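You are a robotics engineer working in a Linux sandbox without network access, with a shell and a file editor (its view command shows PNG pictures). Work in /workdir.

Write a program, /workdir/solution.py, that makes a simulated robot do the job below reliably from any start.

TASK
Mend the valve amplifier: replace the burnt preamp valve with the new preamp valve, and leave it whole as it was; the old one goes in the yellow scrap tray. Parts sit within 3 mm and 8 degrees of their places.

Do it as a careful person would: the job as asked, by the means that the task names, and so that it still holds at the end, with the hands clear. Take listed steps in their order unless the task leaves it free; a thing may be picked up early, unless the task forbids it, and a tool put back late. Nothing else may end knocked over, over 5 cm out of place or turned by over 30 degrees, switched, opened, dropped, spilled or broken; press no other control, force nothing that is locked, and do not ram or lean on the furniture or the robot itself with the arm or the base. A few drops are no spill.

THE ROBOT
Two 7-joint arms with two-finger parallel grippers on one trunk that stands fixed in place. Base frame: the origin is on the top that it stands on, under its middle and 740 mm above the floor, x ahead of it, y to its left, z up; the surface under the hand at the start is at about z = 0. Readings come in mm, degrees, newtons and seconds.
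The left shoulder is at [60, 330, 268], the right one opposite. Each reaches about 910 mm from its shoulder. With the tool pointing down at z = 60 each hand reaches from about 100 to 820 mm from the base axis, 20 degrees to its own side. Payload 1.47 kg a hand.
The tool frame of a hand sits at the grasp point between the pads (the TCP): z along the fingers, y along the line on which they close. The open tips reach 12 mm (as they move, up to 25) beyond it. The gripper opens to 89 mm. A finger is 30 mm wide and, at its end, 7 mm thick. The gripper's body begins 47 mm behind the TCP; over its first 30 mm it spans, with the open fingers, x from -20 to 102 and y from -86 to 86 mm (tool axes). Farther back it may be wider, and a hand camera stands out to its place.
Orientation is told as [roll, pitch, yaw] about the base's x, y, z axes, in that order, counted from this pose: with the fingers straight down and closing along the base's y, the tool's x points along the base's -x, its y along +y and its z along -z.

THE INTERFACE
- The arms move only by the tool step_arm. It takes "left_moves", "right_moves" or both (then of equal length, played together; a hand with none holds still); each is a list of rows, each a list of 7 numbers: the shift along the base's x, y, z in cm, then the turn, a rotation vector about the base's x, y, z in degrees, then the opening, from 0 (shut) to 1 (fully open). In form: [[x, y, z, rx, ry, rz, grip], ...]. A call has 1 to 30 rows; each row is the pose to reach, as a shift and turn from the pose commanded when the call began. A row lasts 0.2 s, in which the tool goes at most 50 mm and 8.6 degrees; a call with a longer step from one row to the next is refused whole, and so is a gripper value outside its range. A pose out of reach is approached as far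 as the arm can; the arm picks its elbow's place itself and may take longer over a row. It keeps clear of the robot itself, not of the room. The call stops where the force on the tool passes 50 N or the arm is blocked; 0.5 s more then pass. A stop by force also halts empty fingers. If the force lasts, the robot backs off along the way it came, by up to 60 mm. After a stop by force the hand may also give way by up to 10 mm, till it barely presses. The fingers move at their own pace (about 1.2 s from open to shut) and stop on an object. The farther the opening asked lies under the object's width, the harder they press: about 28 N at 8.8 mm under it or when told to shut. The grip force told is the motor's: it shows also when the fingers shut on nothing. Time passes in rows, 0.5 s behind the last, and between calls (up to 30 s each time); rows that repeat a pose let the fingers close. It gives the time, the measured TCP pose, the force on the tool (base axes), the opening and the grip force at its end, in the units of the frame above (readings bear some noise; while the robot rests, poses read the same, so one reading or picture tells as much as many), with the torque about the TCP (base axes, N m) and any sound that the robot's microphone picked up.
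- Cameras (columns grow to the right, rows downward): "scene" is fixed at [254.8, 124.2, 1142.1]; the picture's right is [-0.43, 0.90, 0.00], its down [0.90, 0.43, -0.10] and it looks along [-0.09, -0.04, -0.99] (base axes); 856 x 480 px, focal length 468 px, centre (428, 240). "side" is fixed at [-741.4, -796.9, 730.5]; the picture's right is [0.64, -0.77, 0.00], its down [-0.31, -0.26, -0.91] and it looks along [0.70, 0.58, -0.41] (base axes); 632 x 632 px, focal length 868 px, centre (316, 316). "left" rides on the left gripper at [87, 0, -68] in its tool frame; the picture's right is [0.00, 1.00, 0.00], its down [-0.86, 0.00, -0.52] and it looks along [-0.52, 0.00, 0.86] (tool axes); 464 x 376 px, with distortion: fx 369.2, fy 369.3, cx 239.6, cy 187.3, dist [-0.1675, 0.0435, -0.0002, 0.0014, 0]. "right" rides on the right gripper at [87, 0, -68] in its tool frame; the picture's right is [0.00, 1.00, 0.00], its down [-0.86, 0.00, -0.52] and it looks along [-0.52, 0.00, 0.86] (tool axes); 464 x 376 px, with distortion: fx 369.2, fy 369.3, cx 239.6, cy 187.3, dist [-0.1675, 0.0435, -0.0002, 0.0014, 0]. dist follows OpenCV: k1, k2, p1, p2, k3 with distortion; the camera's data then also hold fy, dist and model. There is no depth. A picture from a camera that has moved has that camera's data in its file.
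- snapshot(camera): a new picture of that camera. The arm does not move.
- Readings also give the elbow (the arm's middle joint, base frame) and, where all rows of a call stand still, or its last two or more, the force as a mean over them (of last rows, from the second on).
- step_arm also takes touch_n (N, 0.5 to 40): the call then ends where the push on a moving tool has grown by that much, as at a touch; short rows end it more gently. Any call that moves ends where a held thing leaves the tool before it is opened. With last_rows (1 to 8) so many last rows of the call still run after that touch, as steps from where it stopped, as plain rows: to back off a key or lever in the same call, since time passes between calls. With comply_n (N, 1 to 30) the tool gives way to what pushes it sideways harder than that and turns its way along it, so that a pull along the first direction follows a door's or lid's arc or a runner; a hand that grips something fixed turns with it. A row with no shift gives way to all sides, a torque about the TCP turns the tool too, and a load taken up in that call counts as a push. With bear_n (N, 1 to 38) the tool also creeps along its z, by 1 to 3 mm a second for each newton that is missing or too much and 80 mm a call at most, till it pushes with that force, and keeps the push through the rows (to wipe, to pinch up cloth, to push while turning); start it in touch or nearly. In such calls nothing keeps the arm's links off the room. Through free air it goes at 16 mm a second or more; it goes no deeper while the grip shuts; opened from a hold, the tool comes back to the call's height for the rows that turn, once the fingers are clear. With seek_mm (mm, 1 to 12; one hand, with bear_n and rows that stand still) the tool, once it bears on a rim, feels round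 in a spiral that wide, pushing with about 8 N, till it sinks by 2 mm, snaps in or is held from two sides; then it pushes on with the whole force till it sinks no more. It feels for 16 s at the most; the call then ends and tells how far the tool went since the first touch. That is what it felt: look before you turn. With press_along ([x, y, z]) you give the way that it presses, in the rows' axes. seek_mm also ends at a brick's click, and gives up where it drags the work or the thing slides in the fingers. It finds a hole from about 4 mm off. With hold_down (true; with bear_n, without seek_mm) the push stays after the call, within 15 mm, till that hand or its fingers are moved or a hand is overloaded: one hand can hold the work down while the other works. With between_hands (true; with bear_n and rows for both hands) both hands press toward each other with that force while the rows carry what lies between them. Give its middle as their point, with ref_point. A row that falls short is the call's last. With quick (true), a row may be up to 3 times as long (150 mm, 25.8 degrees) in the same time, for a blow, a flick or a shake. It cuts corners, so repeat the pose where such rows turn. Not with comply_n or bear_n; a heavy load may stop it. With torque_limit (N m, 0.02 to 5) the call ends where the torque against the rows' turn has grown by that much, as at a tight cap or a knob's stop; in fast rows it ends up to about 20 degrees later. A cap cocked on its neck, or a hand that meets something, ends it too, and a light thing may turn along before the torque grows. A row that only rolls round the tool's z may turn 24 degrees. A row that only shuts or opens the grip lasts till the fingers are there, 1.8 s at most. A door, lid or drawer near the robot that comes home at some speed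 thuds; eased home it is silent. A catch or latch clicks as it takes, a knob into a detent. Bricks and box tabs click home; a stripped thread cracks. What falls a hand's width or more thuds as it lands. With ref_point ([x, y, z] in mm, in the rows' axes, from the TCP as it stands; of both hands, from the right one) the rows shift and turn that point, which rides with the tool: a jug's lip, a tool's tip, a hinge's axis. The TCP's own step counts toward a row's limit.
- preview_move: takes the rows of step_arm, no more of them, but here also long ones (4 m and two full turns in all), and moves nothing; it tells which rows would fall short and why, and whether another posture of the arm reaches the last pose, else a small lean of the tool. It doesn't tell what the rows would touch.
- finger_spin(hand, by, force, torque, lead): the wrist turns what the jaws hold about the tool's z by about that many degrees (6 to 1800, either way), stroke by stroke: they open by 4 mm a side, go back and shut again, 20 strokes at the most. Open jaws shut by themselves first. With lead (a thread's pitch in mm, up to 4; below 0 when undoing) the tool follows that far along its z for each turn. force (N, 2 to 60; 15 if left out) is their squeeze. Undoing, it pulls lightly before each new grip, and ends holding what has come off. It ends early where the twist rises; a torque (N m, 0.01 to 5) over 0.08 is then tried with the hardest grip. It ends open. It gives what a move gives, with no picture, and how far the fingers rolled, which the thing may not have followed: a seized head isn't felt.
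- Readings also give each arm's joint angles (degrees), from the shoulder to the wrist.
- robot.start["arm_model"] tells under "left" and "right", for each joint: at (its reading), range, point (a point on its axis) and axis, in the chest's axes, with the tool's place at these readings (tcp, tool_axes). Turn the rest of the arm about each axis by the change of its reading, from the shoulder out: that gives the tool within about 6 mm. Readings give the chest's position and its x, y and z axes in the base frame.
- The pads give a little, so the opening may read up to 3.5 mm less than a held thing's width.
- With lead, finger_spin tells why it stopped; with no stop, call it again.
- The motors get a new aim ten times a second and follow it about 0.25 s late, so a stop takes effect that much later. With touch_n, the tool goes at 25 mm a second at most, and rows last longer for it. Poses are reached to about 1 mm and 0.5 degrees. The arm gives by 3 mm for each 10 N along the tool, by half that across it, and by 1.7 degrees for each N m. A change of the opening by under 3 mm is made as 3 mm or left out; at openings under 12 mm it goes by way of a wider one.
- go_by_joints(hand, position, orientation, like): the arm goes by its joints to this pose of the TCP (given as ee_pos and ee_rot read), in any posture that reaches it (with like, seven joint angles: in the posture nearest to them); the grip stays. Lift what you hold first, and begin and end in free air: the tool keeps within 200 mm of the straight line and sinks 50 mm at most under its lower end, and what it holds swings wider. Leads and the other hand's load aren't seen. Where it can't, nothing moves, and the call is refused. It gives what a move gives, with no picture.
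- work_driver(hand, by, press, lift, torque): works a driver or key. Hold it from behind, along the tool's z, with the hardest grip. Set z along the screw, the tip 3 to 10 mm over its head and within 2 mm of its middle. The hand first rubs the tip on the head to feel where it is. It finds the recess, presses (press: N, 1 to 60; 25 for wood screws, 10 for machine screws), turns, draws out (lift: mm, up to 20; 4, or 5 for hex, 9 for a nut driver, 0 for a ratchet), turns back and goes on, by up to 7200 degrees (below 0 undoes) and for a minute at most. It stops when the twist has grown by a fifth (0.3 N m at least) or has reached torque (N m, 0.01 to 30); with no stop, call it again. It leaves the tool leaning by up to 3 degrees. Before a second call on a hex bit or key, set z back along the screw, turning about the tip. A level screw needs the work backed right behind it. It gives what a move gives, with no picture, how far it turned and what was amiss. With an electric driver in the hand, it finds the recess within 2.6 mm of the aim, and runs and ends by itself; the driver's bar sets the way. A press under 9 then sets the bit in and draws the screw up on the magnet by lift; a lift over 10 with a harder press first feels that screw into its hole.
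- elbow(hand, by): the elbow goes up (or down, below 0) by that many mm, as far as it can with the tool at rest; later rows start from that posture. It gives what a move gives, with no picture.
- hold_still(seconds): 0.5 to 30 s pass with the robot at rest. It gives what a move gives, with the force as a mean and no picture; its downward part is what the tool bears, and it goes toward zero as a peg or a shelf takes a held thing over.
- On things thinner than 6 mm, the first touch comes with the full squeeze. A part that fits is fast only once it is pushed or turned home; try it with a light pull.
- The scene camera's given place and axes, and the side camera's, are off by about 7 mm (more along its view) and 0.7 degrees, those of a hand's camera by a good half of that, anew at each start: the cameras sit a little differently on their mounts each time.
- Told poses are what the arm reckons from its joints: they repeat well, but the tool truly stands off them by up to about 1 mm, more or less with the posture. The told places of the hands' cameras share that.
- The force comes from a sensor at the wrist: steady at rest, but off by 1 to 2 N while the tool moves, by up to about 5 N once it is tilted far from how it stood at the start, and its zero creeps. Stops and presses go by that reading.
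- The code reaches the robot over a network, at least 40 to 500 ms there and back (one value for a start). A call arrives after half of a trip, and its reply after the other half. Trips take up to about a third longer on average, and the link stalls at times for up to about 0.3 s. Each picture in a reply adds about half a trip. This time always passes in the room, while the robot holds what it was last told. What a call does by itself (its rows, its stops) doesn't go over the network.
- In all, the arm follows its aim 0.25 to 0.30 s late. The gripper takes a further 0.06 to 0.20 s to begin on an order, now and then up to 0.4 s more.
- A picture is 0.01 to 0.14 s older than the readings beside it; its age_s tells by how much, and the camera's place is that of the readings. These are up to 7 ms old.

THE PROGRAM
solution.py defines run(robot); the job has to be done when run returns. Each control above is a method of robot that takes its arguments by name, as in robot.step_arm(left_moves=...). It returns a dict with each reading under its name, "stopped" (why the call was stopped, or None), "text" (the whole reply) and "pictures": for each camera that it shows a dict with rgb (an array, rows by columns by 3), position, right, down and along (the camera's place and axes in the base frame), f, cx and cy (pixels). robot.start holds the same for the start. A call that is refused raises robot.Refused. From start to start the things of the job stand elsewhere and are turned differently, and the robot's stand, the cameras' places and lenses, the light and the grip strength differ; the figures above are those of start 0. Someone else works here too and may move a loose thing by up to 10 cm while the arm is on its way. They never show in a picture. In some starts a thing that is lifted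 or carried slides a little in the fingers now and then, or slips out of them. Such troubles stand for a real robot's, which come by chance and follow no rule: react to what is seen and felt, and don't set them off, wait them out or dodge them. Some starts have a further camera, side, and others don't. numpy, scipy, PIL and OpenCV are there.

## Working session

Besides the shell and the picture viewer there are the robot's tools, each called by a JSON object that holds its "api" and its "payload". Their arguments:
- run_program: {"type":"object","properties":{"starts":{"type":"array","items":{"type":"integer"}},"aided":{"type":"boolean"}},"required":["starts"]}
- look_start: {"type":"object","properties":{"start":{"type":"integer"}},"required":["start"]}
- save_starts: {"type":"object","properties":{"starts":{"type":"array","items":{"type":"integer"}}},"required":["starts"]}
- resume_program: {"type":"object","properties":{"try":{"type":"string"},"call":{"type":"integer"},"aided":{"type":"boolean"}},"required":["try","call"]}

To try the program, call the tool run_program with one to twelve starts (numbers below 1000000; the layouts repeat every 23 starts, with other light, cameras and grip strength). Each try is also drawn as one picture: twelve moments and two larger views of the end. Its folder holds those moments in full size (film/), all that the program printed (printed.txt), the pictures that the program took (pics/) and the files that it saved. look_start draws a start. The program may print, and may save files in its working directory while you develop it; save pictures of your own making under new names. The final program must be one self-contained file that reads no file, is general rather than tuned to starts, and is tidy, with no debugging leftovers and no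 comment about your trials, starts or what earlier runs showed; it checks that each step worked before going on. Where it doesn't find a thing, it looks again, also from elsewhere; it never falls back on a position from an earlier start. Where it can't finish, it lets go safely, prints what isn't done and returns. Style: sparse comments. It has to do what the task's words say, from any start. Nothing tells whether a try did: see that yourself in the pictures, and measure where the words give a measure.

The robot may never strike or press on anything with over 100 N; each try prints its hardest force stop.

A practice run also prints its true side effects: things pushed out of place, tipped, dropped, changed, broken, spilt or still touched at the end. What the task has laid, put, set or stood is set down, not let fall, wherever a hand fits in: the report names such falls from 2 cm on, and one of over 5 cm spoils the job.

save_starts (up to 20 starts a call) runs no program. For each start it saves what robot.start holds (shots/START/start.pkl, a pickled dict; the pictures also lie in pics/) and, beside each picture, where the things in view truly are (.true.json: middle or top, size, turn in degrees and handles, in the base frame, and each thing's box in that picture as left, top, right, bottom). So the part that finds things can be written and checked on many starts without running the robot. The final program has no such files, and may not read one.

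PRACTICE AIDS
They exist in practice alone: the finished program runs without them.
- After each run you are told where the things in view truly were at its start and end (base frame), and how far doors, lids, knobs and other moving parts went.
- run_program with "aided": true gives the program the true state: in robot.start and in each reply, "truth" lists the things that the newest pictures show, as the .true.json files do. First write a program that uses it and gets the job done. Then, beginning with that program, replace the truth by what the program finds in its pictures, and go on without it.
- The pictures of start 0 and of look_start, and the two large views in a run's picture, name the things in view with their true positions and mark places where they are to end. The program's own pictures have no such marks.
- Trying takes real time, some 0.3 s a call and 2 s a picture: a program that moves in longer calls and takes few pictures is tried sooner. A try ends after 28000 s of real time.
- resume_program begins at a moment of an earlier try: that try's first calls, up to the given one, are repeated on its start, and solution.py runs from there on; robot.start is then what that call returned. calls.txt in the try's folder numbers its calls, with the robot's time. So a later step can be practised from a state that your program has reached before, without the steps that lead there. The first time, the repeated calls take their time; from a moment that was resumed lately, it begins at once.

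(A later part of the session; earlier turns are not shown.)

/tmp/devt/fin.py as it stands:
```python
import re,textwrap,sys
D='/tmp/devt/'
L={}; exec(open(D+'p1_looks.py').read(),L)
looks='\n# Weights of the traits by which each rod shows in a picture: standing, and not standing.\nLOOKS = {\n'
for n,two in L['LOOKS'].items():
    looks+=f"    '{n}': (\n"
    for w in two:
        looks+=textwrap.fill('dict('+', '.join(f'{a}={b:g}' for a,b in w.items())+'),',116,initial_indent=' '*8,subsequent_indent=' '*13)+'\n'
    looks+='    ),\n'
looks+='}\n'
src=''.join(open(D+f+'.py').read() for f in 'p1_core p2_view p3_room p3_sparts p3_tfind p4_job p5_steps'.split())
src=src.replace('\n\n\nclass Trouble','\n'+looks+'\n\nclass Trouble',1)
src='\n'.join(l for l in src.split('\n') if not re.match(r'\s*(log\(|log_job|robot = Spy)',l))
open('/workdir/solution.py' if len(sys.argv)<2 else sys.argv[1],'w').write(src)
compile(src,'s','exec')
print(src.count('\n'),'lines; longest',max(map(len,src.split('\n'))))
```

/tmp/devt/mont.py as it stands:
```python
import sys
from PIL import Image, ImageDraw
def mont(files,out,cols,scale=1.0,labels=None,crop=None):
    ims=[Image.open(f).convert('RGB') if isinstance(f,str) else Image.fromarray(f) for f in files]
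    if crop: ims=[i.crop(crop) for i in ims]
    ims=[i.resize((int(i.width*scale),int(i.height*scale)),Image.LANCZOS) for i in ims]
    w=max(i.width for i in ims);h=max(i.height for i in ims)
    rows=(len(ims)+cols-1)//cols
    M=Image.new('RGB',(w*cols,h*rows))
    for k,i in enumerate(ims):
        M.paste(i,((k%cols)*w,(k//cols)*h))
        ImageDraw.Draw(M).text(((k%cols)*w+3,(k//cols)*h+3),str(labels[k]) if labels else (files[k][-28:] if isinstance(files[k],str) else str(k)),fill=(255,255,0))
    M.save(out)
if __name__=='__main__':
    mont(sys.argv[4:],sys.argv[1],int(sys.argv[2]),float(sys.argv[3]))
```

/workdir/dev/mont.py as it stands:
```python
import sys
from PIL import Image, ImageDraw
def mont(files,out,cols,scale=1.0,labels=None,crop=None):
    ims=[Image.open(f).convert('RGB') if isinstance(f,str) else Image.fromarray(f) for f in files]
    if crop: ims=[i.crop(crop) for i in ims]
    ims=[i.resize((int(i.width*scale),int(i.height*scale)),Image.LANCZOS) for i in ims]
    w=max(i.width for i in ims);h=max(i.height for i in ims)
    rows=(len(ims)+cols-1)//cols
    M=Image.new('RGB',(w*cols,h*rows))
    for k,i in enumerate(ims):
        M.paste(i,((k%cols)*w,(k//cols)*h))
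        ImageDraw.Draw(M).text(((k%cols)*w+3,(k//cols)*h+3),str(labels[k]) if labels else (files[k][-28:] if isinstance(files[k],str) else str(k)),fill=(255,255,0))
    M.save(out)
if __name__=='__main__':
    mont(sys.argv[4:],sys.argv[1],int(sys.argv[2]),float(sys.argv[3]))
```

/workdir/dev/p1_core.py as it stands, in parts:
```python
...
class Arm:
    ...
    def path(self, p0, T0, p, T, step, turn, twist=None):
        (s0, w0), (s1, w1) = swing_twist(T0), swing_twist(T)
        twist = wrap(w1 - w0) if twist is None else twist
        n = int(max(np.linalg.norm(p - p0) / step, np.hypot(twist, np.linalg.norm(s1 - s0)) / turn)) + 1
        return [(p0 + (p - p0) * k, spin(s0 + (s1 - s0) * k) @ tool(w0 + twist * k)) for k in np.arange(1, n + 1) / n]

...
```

```bash
cd /workdir/runs; for s in 282 283 284 285 286 287 288 289 290 291 292 293; do echo == $s; grep -E '^(PLAN|DROP|TROUBLE|EMPTY|found|grasp)' 045_start$s/log.txt | cut -c1-130 | uniq | head -12; done; python3 - <<'E'
import sys; sys.path.insert(0,'/workdir/dev')
from mont import mont
import cv2,glob
ims=[];labs=[]
for s in (283,284,287,289,290,291,293):
    f=sorted(glob.glob(f'/workdir/runs/045_start{s}/v*cage_far.png'))
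    for k in f[:3]: ims.append(cv2.imread(k)[...,::-1]); labs.append(str(s))
mont(ims,'/tmp/m1.png',6,.62,labs)
E
```

```text
== 282
PLAN [['cage', 1, 23]]
grasp 0.0 30 [134.48  70.01 176.  ] [ 0.   -0.   89.85] 42.0
found [ 324.19 -268.49    4.     -3.66    0.  ] -5.22
EMPTY TRAY False
grasp 0.11 30 [255.14 531.15 116.  ] [ 0.   -0.   89.85] 42.0
DROP cage [133.9, 68.9, 276.0]
TROUBLE the arm was stopped on its way | T [124.0, 126.0, 115.0] -72.0 0
grasp 0.25 30 [124.19 125.91 176.  ] [ -0.     0.   108.24] 42.0
== 283
PLAN [['cage', 0, 25]]
grasp 0.0 30 [134.77  20.6  176.  ] [ 0.   -0.   90.09] 42.0
DROP cage [217.2, 273.9, 258.1]
TROUBLE the arm was stopped on its way | T [210.0, 244.0, 109.0] -91.0 36
TROUBLE the cage is nowhere to be seen standing or lying flat | T [210.0, 244.0, 109.0] -91.0 36
== 284
PLAN [['cage', 0, 21]]
grasp 0.0 30 [134.82  20.12 176.  ] [ 0.   -0.   90.12] 42.0
DROP cage [180.0, 158.3, 257.9]
TROUBLE the arm was stopped on its way | T [50.0, 204.0, 47.0] -166.0 141
TROUBLE the cage is nowhere to be seen standing or lying flat | T [50.0, 204.0, 47.0] -166.0 141
== 285
PLAN [['cage', 1, 14]]
grasp 0.0 30 [135.14  20.23 176.  ] [ 0.   -0.   90.12] 42.0
found [ 345.68 -336.59    0.    210.68   90.  ] -3.65
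EMPTY TRAY False
grasp 0.03 30 [291.33 489.14 115.9 ] [ 0.   -0.   90.12] 42.0
DROP cage [229.0, 302.0, 219.4]
TROUBLE the arm was stopped on its way | T [329.0, 332.0, 33.0] -93.0 90
grasp 398.75 22 [279.3  445.52  56.  ] [  0.    -0.   -92.45] 42.0
grasp 399.0 22 [281.79 445.28  56.  ] [  0.    -0.   -92.89] 42.0
grasp 0.49 68 [239.83 591.46  37.  ] [ 1.34 59.99 -2.33] 42.0
grasp 0.26 68 [239.21 591.38  37.  ] [ 1.43 59.99 -2.48] 42.0
grasp 0.44 30 [177.31 593.52 116.  ] [ 0.   -0.   87.52] 42.0
== 286
PLAN [['cage', 1, 15]]
grasp 0.0 30 [134.72  69.58 176.  ] [ 0.    0.   90.07] 42.0
found [ 322.47 -241.51    4.     -7.92    0.  ] -4.65
EMPTY TRAY False
grasp 0.11 30 [252.13 534.37 115.8 ] [ 0.    0.   90.07] 42.0
DROP cage [241.3, 319.3, 259.5]
TROUBLE the arm was stopped on its way | T [323.0, 331.0, 33.0] -89.0 90
grasp 399.83 22 [266.46 440.79  56.  ] [  0.    -0.   -88.51] 42.0
grasp 399.96 22 [267.83 441.09  56.  ] [  0.    -0.   -88.71] 42.0
TROUBLE the arm was stopped on its way | T [309.0, 393.0, 33.0] -90.0 90
grasp 383.86 22 [257.01 505.34  56.  ] [  0.    -0.   -90.62] 42.0
grasp 384.1 22 [257.25 504.41  56.  ] [  0.    -0.   -90.47] 42.0
== 287
PLAN [['cage', 0, 26]]
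grasp 0.0 30 [134.71  19.77 176.  ] [ 0.   -0.   89.99] 42.0
DROP cage [234.1, 309.1, 210.3]
TROUBLE the arm was stopped on its way | T [311.0, 287.0, 33.0] -90.0 90
grasp 410.36 22 [257.55 398.62  56.  ] [  0.    -0.   -90.31] 42.0
grasp 410.58 22 [258.39 398.53  56.  ] [  0.    -0.   -90.47] 42.0
TROUBLE the arm was stopped on its way | T [304.0, 315.0, 33.0] -90.0 90
TROUBLE the cage is nowhere to be seen standing or lying flat | T [304.0, 315.0, 33.0] -90.0 90
== 288
PLAN [['cage', 0, 31]]
grasp 0.0 30 [135.12  20.19 176.  ] [ 0.   -0.   90.13] 42.0
DROP cage [288.0, 481.8, 147.5]
TROUBLE the arm was stopped on its way | T [190.0, 434.0, 33.0] -95.0 90
grasp 375.61 22 [254.13 539.72  56.  ] [ -0.     0.   -95.66] 42.0
grasp 375.39 22 [251.89 540.67  56.  ] [ -0.     0.   -94.47] 42.0
found [ 345.9  -335.31    0.     -1.04    0.  ] -5.64
EMPTY TRAY False
grasp 0.03 68 [193.3  589.88  37.  ] [-88.07   3.4  152.54] 42.0
grasp 0.2 68 [193.39 590.49  37.  ] [-87.82   3.83 152.11] 42.0
grasp 0.0 30 [254.64 585.31 116.  ] [ 0.    0.   85.03] 42.0
== 289
PLAN [['cage', 0, 24]]
grasp 0.01 30 [135.01  70.4  176.  ] [ 0.   -0.   90.01] 42.0
DROP cage [243.0, 321.8, 258.4]
TROUBLE the arm was stopped on its way | T [289.0, 239.0, 33.0] -72.0 90
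TROUBLE the cage is out of reach | T [289.0, 239.0, 33.0] -72.0 90
== 290
PLAN [['cage', 1, 15]]
grasp 0.0 30 [134.68  19.71 176.  ] [ 0.   -0.   89.95] 42.0
found [ 322.09 -368.67    4.     -5.37    0.  ] -4.28
EMPTY TRAY False
grasp 0.03 30 [294.18 482.77 115.9 ] [ 0.   -0.   89.95] 42.0
DROP cage [221.9, 272.4, 250.3]
TROUBLE the arm was stopped on its way | T [186.0, 298.0, 63.0] -92.0 39
TROUBLE the cage is nowhere to be seen standing or lying flat | T [186.0, 298.0, 63.0] -92.0 40
TROUBLE the cage is nowhere to be seen standing or lying flat | T [186.0, 298.0, 63.0] -92.0 41
== 291
PLAN [['cage', 0, 21]]
grasp 0.0 30 [134.81  20.19 176.  ] [ 0.   -0.   90.06] 42.0
DROP cage [181.3, 159.1, 259.0]
TROUBLE the arm was stopped on its way | T [78.0, 207.0, 49.0] -175.0 145
TROUBLE the cage is nowhere to be seen standing or lying flat | T [78.0, 207.0, 49.0] -175.0 145
== 292
PLAN [['cage', 1, 15]]
grasp 0.0 30 [134.97  20.1  176.  ] [ 0.   -0.   90.08] 42.0
found [ 322.37 -292.33    4.     -1.33    0.  ] -4.44
EMPTY TRAY False
grasp 0.03 30 [291.09 488.98 115.8 ] [ 0.   -0.   90.08] 42.0
DROP cage [221.4, 278.9, 243.5]
TROUBLE the arm was stopped on its way | T [230.0, 305.0, 55.0] -90.0 0
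grasp 0.41 30 [229.92 304.64 116.  ] [ 0.   -0.   90.07] 42.0
== 293
PLAN [['cage', 0, 18]]
grasp 0.0 30 [135.72  19.32 176.  ] [ 0.   -0.   89.95] 42.0
DROP cage [160.1, 91.9, 274.7]
TROUBLE the arm was stopped on its way | T [143.0, 45.0, 119.0] -89.0 3
grasp 0.04 30 [147.13  45.61 176.  ] [ 0.    0.   91.89] 42.0
TROUBLE the amplifier is not to be seen
grasp 0.22 30 [147.12  45.51 176.  ] [-0.    0.   91.86] 42.0
TROUBLE the amplifier is not to be seen
grasp 0.22 30 [147.28  45.31 176.  ] [-0.    0.   91.96] 42.0
TROUBLE the amplifier is not to be seen
grasp 0.22 30 [147.25  45.77 176.  ] [ 0.    0.   91.94] 42.0
TROUBLE the amplifier is not to be seen
```

View /tmp/m1.png

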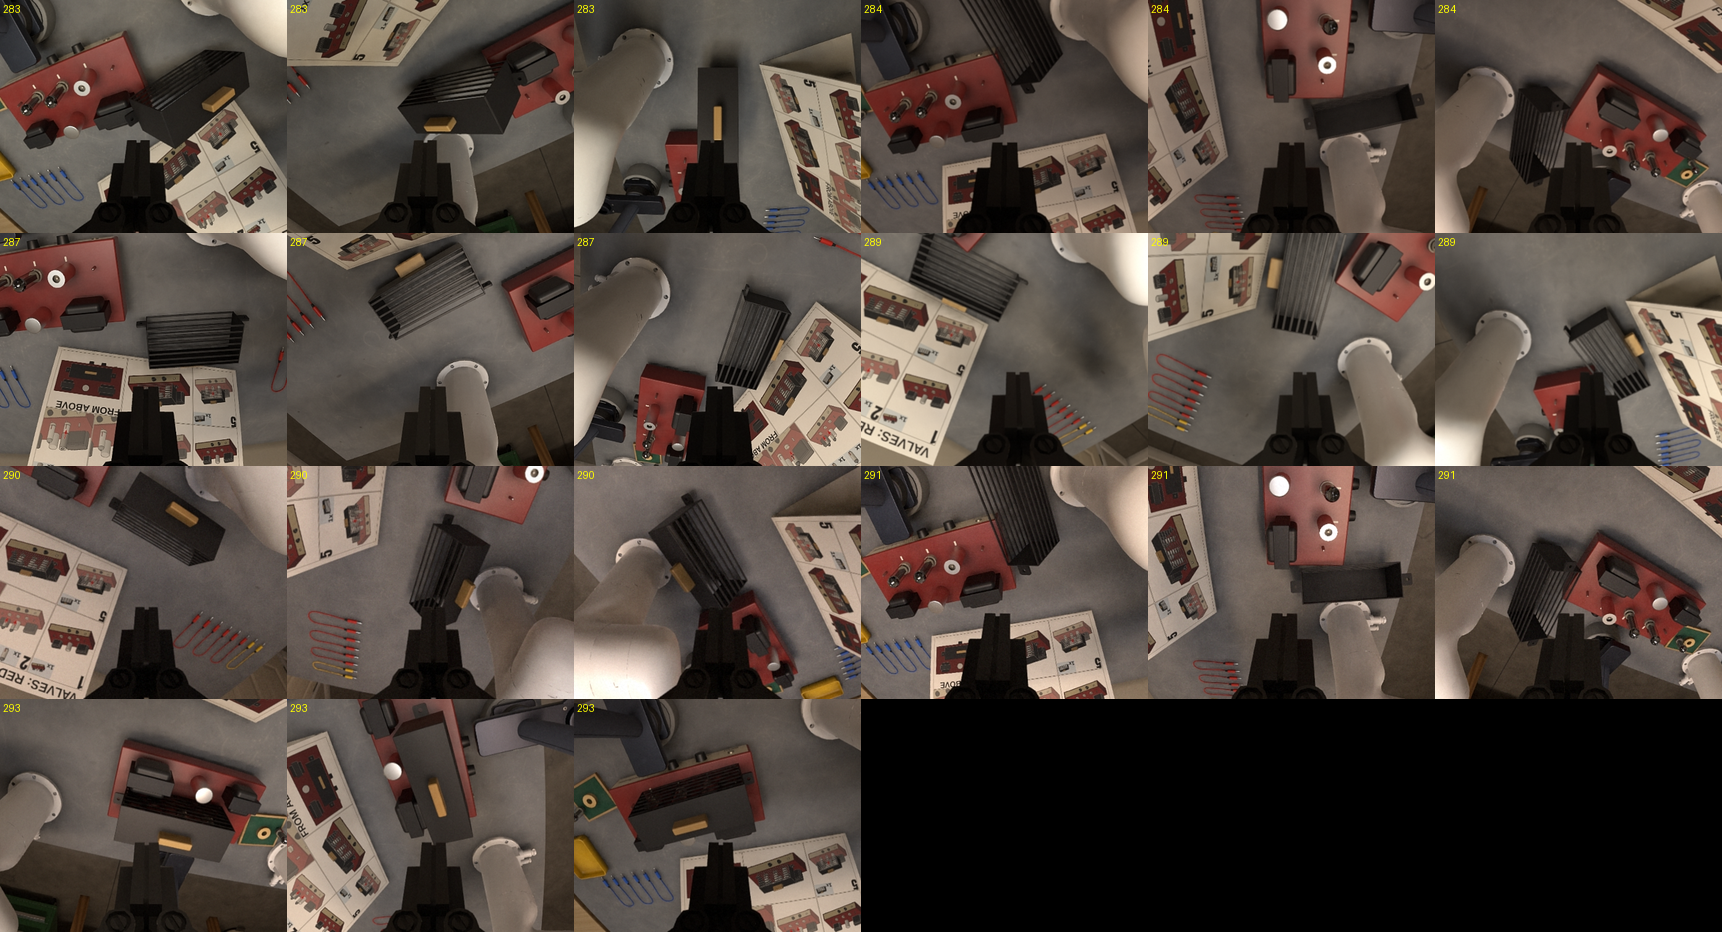

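```bash
cd /workdir/dev; cat cagesets.py t_cage.py | cut -c1-260; cat mont.py; cd ../runs; grep -B3 'TROUBLE the arm' 045_start287/log.txt | tail -5 | cut -c1-330;  grep -B3 'TROUBLE the arm' 045_start286/log.txt | tail -5 | cut -c1-330; grep -A22 -m1 'grasp 0.04' 045_start293/log.txt | cut -c1-150
```

```text
from cases import *
globals().update({k:v for k,v in g.items() if k!='log'})
def cage_sets(first=1,runs='0[23]*'):
    for d in sorted(x.split('/')[-1] for x in glob.glob('/workdir/runs/'+runs)):
        f=f'/workdir/runs/{d}/pics.pkl'
        if not os.path.exists(f): continue
        P=pickle.load(open(f,'rb'))
        if not P[0]['truth'] or not any(p['tag']=='cage_far' for p in P): continue
        groups=[]; last=None
        for p in P:
            if p['tag'] in('cage_far','cage_near'):
                if last==p['tag'] and len(groups[-1])<3: groups[-1].append(p)
                else: groups.append([p])
            last=p['tag']
        S=None; seen=[]
        for ps in groups:
            T=[t for p in ps for t in p['truth'] if t['name']=='valve cage']
            if not T: continue
            key=(T[0]['centre'],ps[0]['tag'])
            if seen.count(key)>=first: continue
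            seen.append(key)
            S=S or shots(d); o=offline(d)
            yield d,ps[0]['tag'],T[0],[mkview(p,o['mount'],o['grey']) for p in S if p['n'] in [q['n'] for q in ps]]
if __name__=='__main__':
    ims=[]
    for d,tag,t,V in cage_sets():
        print(d,tag,t['centre'],t['yaw'],t['tilt'],len(V))
        if t['tilt']>10 and len(ims)<24:
            v=V[len(ims)//2%3]; level=np.median(v.light[v.mask('grey')])
            dark=cv2.morphologyEx(v.light,cv2.MORPH_OPEN,np.ones((7,7)))-level
            cue=np.clip(-dark/.5-1,-1,1)*(np.linalg.norm(v.hue,axis=-1)<.25)
            im=np.uint8(np.dstack([cue*127+128]*3)*v.clear[...,None]); im[v.mask('wood')]=(255,160,0)
            ims+=[np.uint8(np.clip(v.rgb*1.3,0,255)),im]
    mont(ims,'/tmp/m1.png',6,.5)
from cagesets import *
import types
for d,tag,t,V in cage_sets():
    job=g['Job'](types.SimpleNamespace(start=START)); job.room=room_of(d,False)
    job.cage.pose=Pose([t['centre'][0]+40,t['centre'][1]-50,0]); job.look_round=lambda *a:V
    job.places_round=lambda p:[p]
    L=[]; g['log']=lambda *a:L.append(a)
    try: job.locate_cage(); c=job.cage; r=f"err {np.round(c.middle()-t['centre'],1)} yaw {bearing(c.pose.R[:,1])-180:.1f} up {c.pose.R[2,2]:.0f}"
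    except g['Trouble'] as e: r='none'
    print(d,t['centre'],t['yaw'],t['tilt'],r,' '.join(f"h{a[2]:.2f}" if a[0]=='handle' else f"[{a[4]:.2f}]" for a in L if a[0]!='TAG'))
import sys
from PIL import Image, ImageDraw
def mont(files,out,cols,scale=1.0,labels=None,crop=None):
    ims=[Image.open(f).convert('RGB') if isinstance(f,str) else Image.fromarray(f) for f in files]
    if crop: ims=[i.crop(crop) for i in ims]
    ims=[i.resize((int(i.width*scale),int(i.height*scale)),Image.LANCZOS) for i in ims]
    w=max(i.width for i in ims);h=max(i.height for i in ims)
    rows=(len(ims)+cols-1)//cols
    M=Image.new('RGB',(w*cols,h*rows))
    for k,i in enumerate(ims):
        M.paste(i,((k%cols)*w,(k//cols)*h))
        ImageDraw.Draw(M).text(((k%cols)*w+3,(k//cols)*h+3),str(labels[k]) if labels else (files[k][-28:] if isinstance(files[k],str) else str(k)),fill=(255,255,0))
    M.save(out)
if __name__=='__main__':
    mont(sys.argv[4:],sys.argv[1],int(sys.argv[2]),float(sys.argv[3]))
--
61 step l t 98.8 [258.1, 398.9, 56.1] [-0.1, 0.2, -90.5] F [0.5, -0.2, 0.1] M [-0.01, 0.0, 0.09] w 3.8 J [-9, -36, -16, 179, -16, 36, 80]  
62 step l t 101.2 [258.0, 398.9, 82.3] [-0.1, 0.2, -90.6] F [-0.3, 0.0, -2.3] M [0.23, 0.11, -0.03] w 3.8 J [-7, -44, -16, 178, -16, 46, 81]  
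64 step l t 103.6 [215.9, 476.3, 81.7] [0.1, -0.4, -90.5] F [-0.3, 0.0, -0.2] M [0.01, -0.03, 0.01] w 0.0 J [-22, -44, -29, 176, -27, 47, 64]  ['stopped in row 6 (left hand): the held thing left the tool; the commanded pose is now the measured one']
TROUBLE the arm was stopped on its way | T [304.0, 315.0, 33.0] -90.0 90
--
83 step l t 157.7 [268.4, 441.7, 56.6] [0.1, -0.1, -88.7] F [0.6, 0.0, 0.2] M [0.05, 0.1, -0.01] w 4.0 J [-32, -27, 6, 175, 5, 32, 59]  
84 step l t 160.5 [268.2, 441.7, 82.2] [0.0, 0.1, -88.7] F [0.1, 0.1, -2.1] M [0.12, 0.1, 0.01] w 4.0 J [-32, -34, 6, 173, 5, 40, 59]  
86 step l t 163.2 [247.7, 485.7, 166.4] [0.1, -0.3, -88.7] F [0.0, 0.4, 0.2] M [-0.06, 0.01, 0.01] w 0.0 J [-38, -44, -1, 164, -1, 60, 52]  ['stopped in row 6 (left hand): the held thing left the tool; the commanded pose is now the measured one']
TROUBLE the arm was stopped on its way | T [309.0, 393.0, 33.0] -90.0 90
grasp 0.04 30 [147.13  45.61 176.  ] [ 0.    0.   91.89] 42.0
55 snap cage_over
refit cage 1 [-1.77  3.31  0.   -0.    0.   -2.03] 0.36 | T [143.0, 45.0, 119.0] -89.0 3
56 step l t 76.4 [147.1, 44.9, 278.9] [0.0, 0.1, 91.9] F [-0.1, 0.1, 0.1] M [-0.02, -0.01, 0.0] w 29.9 J [104, -40, -24, 139, -15, 78, 1]  ['head pan,
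TROUBLE the amplifier is not to be seen
57 step l t 77.7 [147.0, 44.9, 278.7] [0.0, 0.1, 91.9] F [-0.1, -0.1, 0.1] M [0.0, -0.01, -0.01] w 29.9 J [104, -40, -24, 139, -15, 78, 1]  ['head pan
59 step l t 82.6 [338.8, 52.3, 370.8] [0.1, 0.1, -150.0] F [-0.3, -0.1, 0.1] M [0.01, -0.05, -0.01] w 29.9 J [73, -17, -23, 109, -7, 86, 81]  ['head p
60 snap cage_far
62 step l t 86.7 [277.0, -98.7, 371.8] [-0.1, 0.0, 105.1] F [0.0, -0.5, 0.4] M [0.06, -0.01, -0.01] w 29.9 J [86, 1, -23, 92, 0, 86, -12]  ['head pan,
63 snap cage_far
65 step l t 91.0 [147.9, -0.8, 371.1] [0.2, -0.1, 0.4] F [0.0, -0.1, 0.2] M [0.01, 0.0, -0.01] w 29.9 J [104, -28, -21, 117, -10, 88, -94]  ['head pan
66 snap cage_far
handle 104 0.45315808 [165.  66.   0.]
refit cage 3 [-1.52 -1.26  0.   -0.   -0.   -2.19] 0.16 | T [143.0, 45.0, 119.0] -89.0 3
handle 164.0 0.82514614 [147.  45.   0.]
refit cage 3 [ 0.12  0.51  0.   -0.    0.   -4.14] 0.51 | T [143.0, 45.0, 119.0] -89.0 3
handle 37 0.31012285 [186.  81.   0.]
refit cage 3 [-0.64  1.98  0.   -0.    0.   -1.91] 0.17 | T [143.0, 45.0, 119.0] -89.0 3
handle 37 0.31012285 [186.  81.   0.]
refit cage 3 [ -4.77  -5.31   0.    -0.    -0.   -10.94] 0.13 | T [143.0, 45.0, 119.0] -89.0 3
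68 step l t 97.2 [147.7, 46.3, 217.4] [0.0, 0.1, 92.1] F [-0.2, -0.3, 0.4] M [0.04, -0.03, 0.0] w 29.9 J [81, -34, -7, 149, -4, 65, -10]  ['head pan, 
grasp 0.22 30 [147.12  45.51 176.  ] [-0.    0.   91.86] 42.0
69 snap cage_over
```

```bash
cd /workdir/dev; ls; wc -l p*.py; cat mk.sh; cat fin.py
```

```text
a1.py
a2.py
a3.py
a4.py
a5.py
arm.py
base.py
cagesets.py
cam.py
cases.py
dbg.py
ds.py
e1.py
e2.py
e3.py
e4.py
e5.py
fin.py
hook_cage.py
hook_drop.py
hook_flip.py
hook_topple.py
kin.py
labels.py
lg.sh
ls.sh
mk.sh
mont.py
old
p1_core.py
p1_looks.py
p2_view.py
p3_room.py
p3_sparts.py
p3_tfind.py
p4_job.py
p5_steps.py
q.py
res.sh
rodlab.py
signs.py
signs2.py
sub.py
summ.py
t_cage.py
t_clut.py
t_fit.py
t_flip.py
t_gauge.py
t_l5.py
t_map.py
t_mc.py
t_mc2.py
t_mc3.py
t_mount.py
t_mouth.py
t_mouth2.py
t_opt.py
t_pitch.py
t_reach.py
t_side.py
t_stripe.py
t_up.py
t_yaw.py
train1.py
train2.py
train_s.py
  207 p1_core.py
    9 p1_looks.py
  166 p2_view.py
   90 p3_room.py
  193 p3_sparts.py
  156 p3_tfind.py
  295 p4_job.py
  376 p5_steps.py
 1492 total
#!/bin/bash
cd /workdir/dev; cat p1_*.py p2_view.py p3_*.py p4_job.py p5_steps.py dbg.py $1 > ../solution.py; python3 -m py_compile ../solution.py
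import re,textwrap,sys
D='/workdir/dev/'
L={}; exec(open(D+'p1_looks.py').read(),L)
looks='\n# Weights of the traits by which each rod shows in a picture: standing, and not standing.\nLOOKS = {\n'
for n,two in L['LOOKS'].items():
    looks+=f"    '{n}': (\n"
    for w in two:
        looks+=textwrap.fill('dict('+', '.join(f'{a}={b:g}' for a,b in w.items())+'),',116,initial_indent=' '*8,subsequent_indent=' '*13)+'\n'
    looks+='    ),\n'
looks+='}\n'
src=''.join(open(D+f+'.py').read() for f in 'p1_core p2_view p3_room p3_sparts p3_tfind p4_job p5_steps'.split())
src=src.replace('\n\n\nclass Trouble','\n'+looks+'\n\nclass Trouble',1)
src='\n'.join(l for l in src.split('\n') if not re.match(r'\s*(log\(|log_job|robot = Spy)',l))
open('/workdir/solution.py' if len(sys.argv)<2 else sys.argv[1],'w').write(src)
compile(src,'s','exec')
print(src.count('\n'),'lines; longest',max(map(len,src.split('\n'))))
```

```bash
cd /workdir/dev; cat p1_core.py
```

```text
import copy
from itertools import product
from operator import itemgetter

import cv2
import numpy as np
from scipy import ndimage
from scipy.spatial.transform import Rotation

UP = np.array([0., 0., 1.])
DOWN = np.diag([-1., 1., -1.])
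OPEN = 88.9
DECK = 60.
HOVER = 42.
TALL = 800.
NEAR, WIDE, FAR = (7, 4, 2, 2), (12, 7, 4, 2, 2), (20, 12, 7, 4, 2, 2)
LIGHTER, REDDER, WARMER = np.array([[.3, .5, .2], [.7, -.7, 0], [.7, .1, -.6]])


class Trouble(Exception):
    pass


def check(good, trouble):
    if not good:
        raise Trouble(trouble)


def unit(v):
    return v / np.linalg.norm(v, axis=-1, keepdims=True)


def spin(rotvec):
    return cv2.Rodrigues(np.radians(np.asarray(rotvec, float)))[0]


def rotvec(M):
    return Rotation.from_matrix(M).as_rotvec(degrees=True)


def wrap(deg):
    return (deg + 180) % 360 - 180


def bearing(v):
    return np.degrees(np.arctan2(v[1], v[0]))


def tool(yaw, pitch=0., roll=0.):
    return spin([0, 0, yaw]) @ spin([0, pitch, 0]) @ spin([roll, 0, 0]) @ DOWN


def swing_twist(T):
    axis = np.cross(-UP, T[:, 2])
    swing = axis / max(np.linalg.norm(axis), 1e-9) * np.degrees(np.arccos(np.clip(-T[2, 2], -1, 1)))
    return swing, bearing((spin(-swing) @ T @ DOWN)[:, 0])


class Pose:
    """A place and axes; called with points of its own frame, it gives them in the outer one."""

    def __init__(self, p=(0, 0, 0), R=np.eye(3)):
        self.p, self.R = np.array(p, float), R

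    def __call__(self, points):
        return self.p + np.asarray(points, float) @ self.R.T

    def __matmul__(self, other):
        return Pose(self(other.p), self.R @ other.R)

    def inverse(self):
        return Pose(-self.p @ self.R, self.R.T)

    def moved(self, x, y, z=0., yaw=0.):
        return self @ Pose([x, y, z], spin([0, 0, yaw]))

    def gap(self, other):
        return np.linalg.norm(self.p - other.p)


class Arm:
    def __init__(self, robot, side):
        self.robot, self.side = robot, side
        start = robot.start
        model, chest = start['arm_model'][side], np.array(start['chest position'])
        self.at, self.limits = np.array(model['at']), np.array(model['range'])
        self.points, self.axes = np.array(model['point']) + chest, unit(np.array(model['axis']))
        self.tcp = np.array(model['tcp']) + chest
        self.tool_axes = Rotation.from_matrix(np.array(model['tool_axes']).T).as_matrix()
        self.shoulder = self.points[0]
        self.grip, self.snaps = OPEN, 0
        self.read(start)
        self.p, self.T = self.pos, self.rot

    def read(self, reply):
        get = lambda key: np.array(reply[f'{self.side}_{key}'], float)
        self.pos, self.force, self.moment = get('ee_pos'), get('contact_force'), get('moment')
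        self.rot = tool(*get('ee_rot')[::-1])
        self.width, self.joints = float(get('grip_width')), get('joint angles')
        self.text, self.stopped = reply['text'], reply.get('stopped')
        self.snaps += 'snap' in self.text

    def forward(self, q):
        M, t, points, axes = np.eye(3), np.zeros(3), [], []
        for point, axis, angle in zip(self.points, self.axes, q - self.at):
            points.append(M @ point + t)
            axes.append(M @ axis)
            Q = spin(axis * angle)
            t, M = t + M @ (point - Q @ point), M @ Q
        return M @ self.tcp + t, M @ self.tool_axes, np.array(points), np.array(axes)

    def wrist_angle(self, p, T):
        return wrap(swing_twist(T)[1] - 180 - bearing(p - self.shoulder))

    def may_reach(self, p, T, wrist_range):
        """A quick test of a pose against the length of the arm and the turn of its wrist."""
        x, y, z = (p - self.shoulder) @ T
        return np.hypot(z - 247, np.hypot(x, y) - 76) < 645 and abs(self.wrist_angle(p, T)) < wrist_range

    def forearm(self, p, T):
        """Points under and beside the wrist and the forearm, with the elbow up."""
        wrist = flange = p - 247 * T[:, 2]
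        for _ in range(3):
            span, back = np.linalg.norm(self.shoulder - wrist), unit(self.shoulder - wrist)
            along = np.clip((span ** 2 + 351 ** 2 - 298 ** 2) / (2 * span), -351, 351)
            rise = along * back + np.sqrt(351 ** 2 - along ** 2) * unit(UP - back[2] * back)
            wrist = flange + 76 * unit(rise - rise @ T[:, 2] * T[:, 2] + 1e-6)
        skin = np.array([[0, 0, -70], *product((-55, 55), (-55, 55), [-40])])
        return (np.r_[[flange], line(wrist, wrist + .7 * rise, 8)][:, None] + skin).reshape(-1, 3)

    def posture(self, p, T):
        """Elbow-up joint angles for a pose, or None."""
        sign = self.axes[0, 2]
        q = np.array([sign * bearing(p - self.shoulder), -20, 0, 130, 0, 90, -sign * self.wrist_angle(p, T)])
        for i in range(45):
            x, M, points, axes = self.forward(q)
            error = np.r_[(p - x) / 300, cv2.Rodrigues(T @ M.T)[0].ravel()]
            J = np.r_[np.cross(axes, x - points).T / 300, axes.T]
            inverse = J.T @ np.linalg.inv(J @ J.T + 1e-4 * np.eye(6))
            relax = -np.radians(q) * [0, 0, .5, 0, .15, 0, 0] * (i < 35)
            dq = inverse @ error + (np.eye(7) - inverse @ J) @ relax
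            dq *= min(1, .3 / max(abs(dq).max(), 1e-9))
            q = np.clip(q + np.degrees(dq), self.limits[:, 0] + 3, self.limits[:, 1] - 3)
        return q if np.linalg.norm(error) < 2e-3 else None

    def twist_to(self, p, T):
        """The turn to a pose that keeps the wrist inside its range, or brings it back there."""
        now = self.joints[6] + wrap(self.wrist_angle(self.p, self.T) - self.joints[6])
        return self.wrist_angle(p, T) - now + wrap(bearing(p - self.shoulder) - bearing(self.p - self.shoulder))

    def path(self, p0, T0, p, T, step, turn, twist=None):
        (s0, w0), (s1, w1) = swing_twist(T0), swing_twist(T)
        twist = wrap(w1 - w0) if twist is None else twist
        n = int(max(np.linalg.norm(p - p0) / step, np.hypot(twist, np.linalg.norm(s1 - s0)) / turn)) + 1
        return [(p0 + (p - p0) * k, spin(s0 + (s1 - s0) * k) @ tool(w0 + twist * k)) for k in np.arange(1, n + 1) / n]

    def rows(self, poses):
        rows, last = [], np.zeros(3)
        for p, T in poses:
            turn = rotvec(T @ self.T.T)
            same = turn + np.array([[0], [-360], [360]]) * unit((turn if np.linalg.norm(turn) > 3 else last) + 1e-9)
            last = same[np.linalg.norm(same - last, axis=1).argmin()]
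            rows.append([*map(float, np.r_[(p - self.p) / 10, last.clip(-399, 399)]), self.grip / OPEN])
        return rows

    def play(self, poses, **options):
        reply = self.robot.step_arm(**{f'{self.side}_moves': self.rows(poses)}, **options)
        self.read(reply)
        done = not self.stopped and 'out of reach' not in self.text
        p, T = poses[-1]
        self.p = p if np.linalg.norm(self.pos - p) < .8 else self.pos
        self.T = T if np.linalg.norm(rotvec(T @ self.rot.T)) < 1 else self.rot
        return done

    def follow(self, poses, **options):
        return all(self.play(poses[i:i + 22], **options) for i in range(0, len(poses), 22))

    def move(self, p=None, T=None, grip=None, step=25, rest=0, **options):
        self.grip = self.grip if grip is None else float(grip)
        poses = self.path(self.p, self.T, self.p if p is None else p, self.T if T is None else T, step, 7.5)
        return self.follow(poses + poses[-1:] * rest, **options)

    def reaches(self, poses):
        poses = poses[::-1 - len(poses) // 30][::-1]
        try:
            return 'every row is in reach' in self.robot.preview_move(**{f'{self.side}_moves': self.rows(poses)})['text']
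        except self.robot.Refused:
            return False

    def raise_elbow(self):
        if abs(self.joints[2]) > 35:
            try:
                self.read(self.robot.elbow(hand=self.side, by=120))
            except self.robot.Refused:
                pass

    def by_joints(self, p, T, q):
        angles = Rotation.from_matrix(T @ DOWN).as_euler('xyz', degrees=True)
        try:
            reply = self.robot.go_by_joints(hand=self.side, position=[*map(float, p)],
                                            orientation=[*map(float, angles)], like=[*map(float, q)])
        except self.robot.Refused:
            return False
        self.read(reply)
        done = not self.stopped and np.linalg.norm(self.pos - p) < 5
        self.p, self.T = (np.array(p, float), T) if done else (self.pos, self.rot)
        return done
```

```bash
cd /workdir/dev; cat p2_view.py p3_room.py
```

```text
def line(a, b, n=10):
    return np.linspace(np.array(a, float), np.array(b, float), n)


def thin_out(poses, step):
    """Keeps as few poses as make rows of a step's length without cutting corners."""
    points, kept = np.array([p for p, _ in poses]), [0]
    for i in range(2, len(poses)):
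        run = points[kept[-1]:i + 1] - points[kept[-1]]
        length, turn = np.linalg.norm(run[-1]), np.linalg.norm(rotvec(poses[i][1] @ poses[kept[-1]][1].T))
        if length > step or turn > 8 or np.linalg.norm(np.cross(run, run[-1]), axis=1).max() > 3 * length:
            kept.append(i - 1)
    return [poses[i] for i in kept[1:]]


def frame(axis):
    """Axes, as columns, whose z is the given direction and whose y is level."""
    level = unit(np.cross(UP, axis) + [1e-9, 2e-9, 0])
    return np.c_[np.cross(level, axis), level, axis]


def circle(centre, axis, radius, n=28):
    angle = np.arange(n) * 2 * np.pi / n
    return centre + radius * np.c_[np.cos(angle), np.sin(angle)] @ frame(axis)[:, :2].T


def rectangle(half, heights, n=9):
    """The four sides, anticlockwise from the one toward +x, each at its own height."""
    corners = np.array([[1, -1], [1, 1], [-1, 1], [-1, -1], [1, -1]]) * half
    return [line([*corners[i], z], [*corners[i + 1], z], n + 2)[1:-1] for i, z in enumerate(np.broadcast_to(heights, 4))]


def block_outline(pose, half, low, top, view, n=9):
    """What bounds a block seen from above: a side's lower edge if it faces the eye, else its upper edge."""
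    eye = pose.inverse()(view.eye)[:2]
    return [pose(side) for side in rectangle(half, np.where(np.r_[eye, -eye] > np.r_[half, half], low, top), n)]


def sample(image, uv):
    flat = np.float32(uv).reshape(-1, 1, 2)
    parts = [cv2.remap(image, flat[i:i + 32000], None, cv2.INTER_LINEAR, borderMode=cv2.BORDER_CONSTANT)
             for i in range(0, len(flat), 32000)]
    return np.concatenate(parts).reshape(uv.shape[:-1] + image.shape[2:])


def tip_reach(opening):
    return np.interp(opening, [0, 20, 42, 65, OPEN], [25.3, 25.6, 24.2, 20, 12])


def hand_boxes(opening):
    """The hand as boxes (low corner, high corner) in tool axes; the first six are the fingers."""
    y, z = opening / 2, tip_reach(opening)
    finger = [([-16, y, z - 42], [16, y + 7.5, z]), ([-9, y, z - 45], [9, y + 13, z - 12]),
              ([-21, y + 3, z - 58], [21, y + 22, z - 36])]
    links = [([-19, y + 3, z - 66], [19, y + 34, z - 52]), ([-19, 10, -68], [19, y + 46, z - 64])]
    mirror = lambda boxes: [([a[0], -b[1], a[2]], [b[0], -a[1], b[2]]) for a, b in boxes]
    body = [([-25, -55, -110], [25, 55, -47]), ([-38, -45, -300], [45, 45, -75]), ([-58, -18, -125], [0, 18, -85]),
            ([40, -20, -115], [75, 20, -85]), ([75, -16, -105], [113, 16, -68])]
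    return np.array(finger + mirror(finger) + links + mirror(links) + body, float)


def box_points(low, high, step):
    axes = [np.linspace(a, b, int((b - a) / step) + 2) for a, b in zip(low, high)]
    points = np.stack(np.meshgrid(*axes), -1).reshape(-1, 3)
    return points[((points == low) | (points == high)).any(1)]


def camera_axes(picture):
    return np.array([picture[key] for key in ('right', 'down', 'along')], float).T


def light_and_hue(rgb):
    logs = np.log(np.float32(rgb) + 10)
    return logs @ np.float32(LIGHTER), logs[..., ::2] - logs[..., 1:2]


class View:
    """A hand-camera picture, taken at the tool pose p, T; mount is the camera's place and axes on the tool."""

    def __init__(self, picture, p, T, mount, opening, grey=0.):
        self.K = np.array([[picture['f'], 0, picture['cx']], [0, picture.get('fy', picture['f']), picture['cy']], [0, 0, 1]])
        self.dist = np.array(picture.get('dist', np.zeros(5)), float)
        self.p, self.T, self.opening = p, T, opening
        self.eye, self.axes = p + T @ mount[0], T @ mount[1]
        self.rgb = cv2.GaussianBlur(np.float32(picture['rgb']), (0, 0), .7)
        self.light, self.hue = light_and_hue(self.rgb)
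        self.hue -= grey
        self.clear = np.ones_like(self.light)
        for low, high in hand_boxes(opening)[:6]:
            corners = self.pixel(self.p + box_points(low, high, 15) @ self.T.T)
            cv2.fillConvexPoly(self.clear, cv2.convexHull(np.int32(corners.round())), 0)
        self.clear = cv2.erode(self.clear, np.ones((5, 5)), borderValue=0)

    def pixel(self, points):
        x, y, z = np.moveaxis((points - self.eye) @ self.axes, -1, 0)
        x, y = x / np.maximum(z, 1), y / np.maximum(z, 1)
        k1, k2, p1, p2, k3 = self.dist
        r = np.minimum(x * x + y * y, 1.2)
        scale = 1 + r * (k1 + r * (k2 + r * k3)) + 2 * (p1 * y + p2 * x)
        return np.stack([x * scale + p2 * r, y * scale + p1 * r], -1) * self.K.diagonal()[:2] + self.K[:2, 2]

    def on_plane(self, uv, z):
        flat = cv2.undistortPoints(np.float64(uv).reshape(-1, 1, 2), self.K, self.dist)[:, 0]
        rays = np.c_[flat, np.ones(len(flat))] @ self.axes.T
        return self.eye + rays * (z - self.eye[2]) / np.minimum(rays[:, 2:], -.05)

    def mask(self, colour):
        red, blue = self.hue[..., 0], self.hue[..., 1]
        return {'red': (red > .13) & (blue > -.15), 'wood': (red > .05) & (blue < -.18) & (blue > -.5),
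                'yellow': (red > .05) & (blue < -.48), 'green': red < -.25,
                'grey': (abs(red) < .09) & (abs(blue) < .14)}[colour]

    def edges(self, uv, colour, reach):
        """The strongest edge across each point of a curve; colour, if known, is what grows toward its left."""
        normals = unit(np.gradient(uv, axis=0))[:, ::-1] * [1, -1]
        steps = np.arange(-reach - 1, reach + 1.1, .5)
        across = uv[:, None] + steps[:, None] * normals[:, None]
        profile = np.sqrt(sample(self.rgb, across))
        change = profile[:, 2:] - profile[:, :-2]
        strength = np.sqrt((change ** 2).mean(-1)) if colour is None else change @ colour
        best = strength[:, 1:-1].argmax(1) + 1
        before, peak, after = (strength[np.arange(len(uv)), best + i] for i in (-1, 0, 1))
        shift = steps[best + 1] + np.clip((after - before) / 4 / np.maximum(2 * peak - before - after, 1e-6), -.3, .3)
        seen = sample(self.clear, across[:, 2:-2]).min(1) > .5
        weight = np.clip(peak / .3 - .25, 0, 1) * (peak >= np.maximum(before, after))
        return normals, uv + shift[:, None] * normals, weight * seen, seen


def fit(views, outline, guess, spread, reaches=NEAR):
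    """Pulls a model's outline onto the edges in the pictures; also tells the share of it that met an edge."""
    guess = x = np.array(guess, float)
    trace = lambda x: [(view, view.pixel(points), colour) for view in views for points, colour in outline(x, view)]
    for reach in reaches:
        found = [view.edges(uv, colour, reach) for view, uv, colour in trace(x)]
        normals, targets, weights, seen = map(np.concatenate, zip(*found))
        gaps = lambda x: ((np.concatenate([uv for _, uv, _ in trace(x)]) - targets) * normals).sum(1)
        gap, step = gaps(x), np.zeros(len(x))
        J = np.array([gaps(x + nudge) - gap for nudge in np.diag(spread) / 100]).T * 100
        for _ in range(6):
            JW = J.T * weights / (1 + (4 * (gap + J @ step) / reach) ** 2)
            step = -np.linalg.solve(JW @ J + np.eye(len(x)), JW @ gap + (x - guess) / spread)
        x = x + step * spread
    return x, (weights * (abs(gaps(x)) < 1)).sum() / max(seen.sum(), len(seen) / 2)


def measure_mount(pictures, told):
    """Where the camera really sits on the hand, from the outline of the open fingers."""
    mean = dict(pictures[0], rgb=np.mean([np.sqrt(np.float32(picture['rgb'])) for picture in pictures], 0) ** 2)
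    view = View(mean, np.zeros(3), np.eye(3), told, OPEN)
    view.clear[1:-1, 1:-1] = 1
    edges = [line([15.4, 6.9, -5], [15.4, 6.9, 8]), line([15.4, 5.3, 10.8], [15.4, 3, 10.8], 6),
             line([11, 0, 11.85], [-11, 0, 11.85]), line([-14.9, 0, 7], [-14.9, 0, -3], 6)]
    mount = lambda x: (told[0] + x[:3], spin(x[3:]) @ told[1])

    def outline(x, view):
        eye, axes = mount(x)
        return [(told[0] + ((edge + [0, OPEN / 2, 0]) * [1, side, 1] - eye) @ axes @ told[1].T, -side * LIGHTER)
                for side in (1, -1) for edge in edges]

    for shift in [(0, 0, 0), *product((7, -7), repeat=3), *product((13, -13), repeat=3)]:
        x, share = fit([view], outline, [*shift, 0, 0, 0], [8, 8, 8, .4, .4, .4], (30, 22, 15, 10, 6, 3, 2, 2))
        if share > .8:
            return mount(x)
    raise Trouble('the fingers are not to be seen')


class Room:
    """Height maps of the things on the table."""
    CELL, CORNER, EDGE, SHELVES = 3., np.array([-210., -570.]), -72, (4, 12, DECK, DECK + 8)

    def __init__(self):
        self.xy = self.CORNER + self.CELL * np.moveaxis(np.mgrid[:300, :480], 0, -1)
        self.things, self.top = {}, np.zeros(self.xy.shape[:2])
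        self.bare = self.top > 0

    def block(self, pose, half, height):
        return height * (abs((self.xy - pose.p[:2]) @ pose.R[:2, :2]) < np.add(half, 1.5)).all(-1)

    def disc(self, centre, radius, height):
        return height * (np.linalg.norm(self.xy - centre[:2], axis=-1) < radius + 1.5)

    def put(self, name, *shapes):
        self.things[name] = np.max([0 * self.top, *shapes], 0)
        self.top = np.max(list(self.things.values()), 0)

    def cells(self, points):
        index = np.rint((points[..., :2] - self.CORNER) / self.CELL).astype(int)
        return tuple(np.moveaxis(np.clip(index, 0, np.subtract(self.top.shape, 1)), -1, 0))

    def stamp(self, part):
        points, heights = part.pose(part.points(2)), 0 * self.top
        np.maximum.at(heights, self.cells(points), points[:, 2])
        self.put(part.name, heights)

    def at(self, points):
        return self.top[self.cells(points)]

    def without(self, part):
        rest = copy.copy(self)
        rest.things = dict(self.things)
        rest.put(part.name)
        return rest

    def widened(self, cells):
        wide = copy.copy(self)
        wide.top = ndimage.maximum_filter(self.top, 2 * cells + 1)
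        return wide

    def without_margins(self):
        lean = copy.copy(self)
        lean.top = np.max([ndimage.minimum_filter(top, 11 if name == 'leaflet' else 3) for name, top in self.things.items()], 0)
        return lean

    def depth(self, points):
        return (self.at(points) - points[..., 2]).max(-1)

    def in_sight(self, eye, points):
        steps = np.arange(12, 230, 12)[:, None]
        return self.depth(points[..., None, :] + unit(eye - points)[..., None, :] * steps) < 0

    def spread(self, view, image, z):
        """A picture laid out on the level z, and where it shows that level."""
        uv = view.pixel(np.dstack([self.xy, np.full(self.top.shape, z)]))
        seen = sample(view.clear, uv)
        return sample(np.float32(image), uv) * seen, seen

    def match(self, views, colour, z, half, within=True):
        """The rectangle that holds the most of a colour, with the least of it round about."""
        shown, seen = np.sum([self.spread(view, view.mask(colour), z) for view in views], 0)
        shown = shown / np.maximum(seen, 1) * within
        n = int(np.hypot(*half) / self.CELL) + 8
        offsets = self.CELL * np.moveaxis(np.mgrid[-n:n + 1, -n:n + 1], 0, -1)
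        best = -1, None
        for yaw in range(-90, 90, 4):
            beyond = (abs(offsets @ spin([0, 0, yaw])[:2, :2]) - half).max(-1)
            inner = np.clip(.5 - beyond / self.CELL, 0, 1)
            outer = (beyond < 15) - inner
            score = cv2.filter2D(shown, -1, inner / inner.sum() - .3 * outer / outer.sum())
            if score.max() > best[0]:
                best = score.max(), Pose().moved(*self.xy.reshape(-1, 2)[score.argmax()], 0, yaw)
        return best

    def scan(self, views):
        """Marks the bare table, and as a steep slope whatever bounds it at the back."""
        level, x = np.median(views[0].light[views[0].mask('grey')]), self.xy[..., 0]
        for view in views:
            calm = np.hypot(*np.gradient(cv2.GaussianBlur(view.light, (0, 0), 1))) < .035
            self.bare |= self.spread(view, view.mask('grey') & calm & (abs(view.light - level) < .45), 0)[0] > .9
        self.bare = ndimage.binary_closing(self.bare)
        self.put('leaflet')
        unknown = ~self.bare & (self.widened(10).top == 0) & (x > 260) & (np.cumsum(self.bare & (x > 0), 0) > 15)
        depth = np.cumsum(np.cumsum(ndimage.uniform_filter(unknown * 1., 15) > .6, 0) > 0, 0) * self.CELL
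        depth = ndimage.grey_closing(ndimage.grey_opening(depth, (1, 15)), (1, 41))
        self.put('leaflet', np.minimum(2.3 * ndimage.maximum_filter(depth, 15), 285))
```

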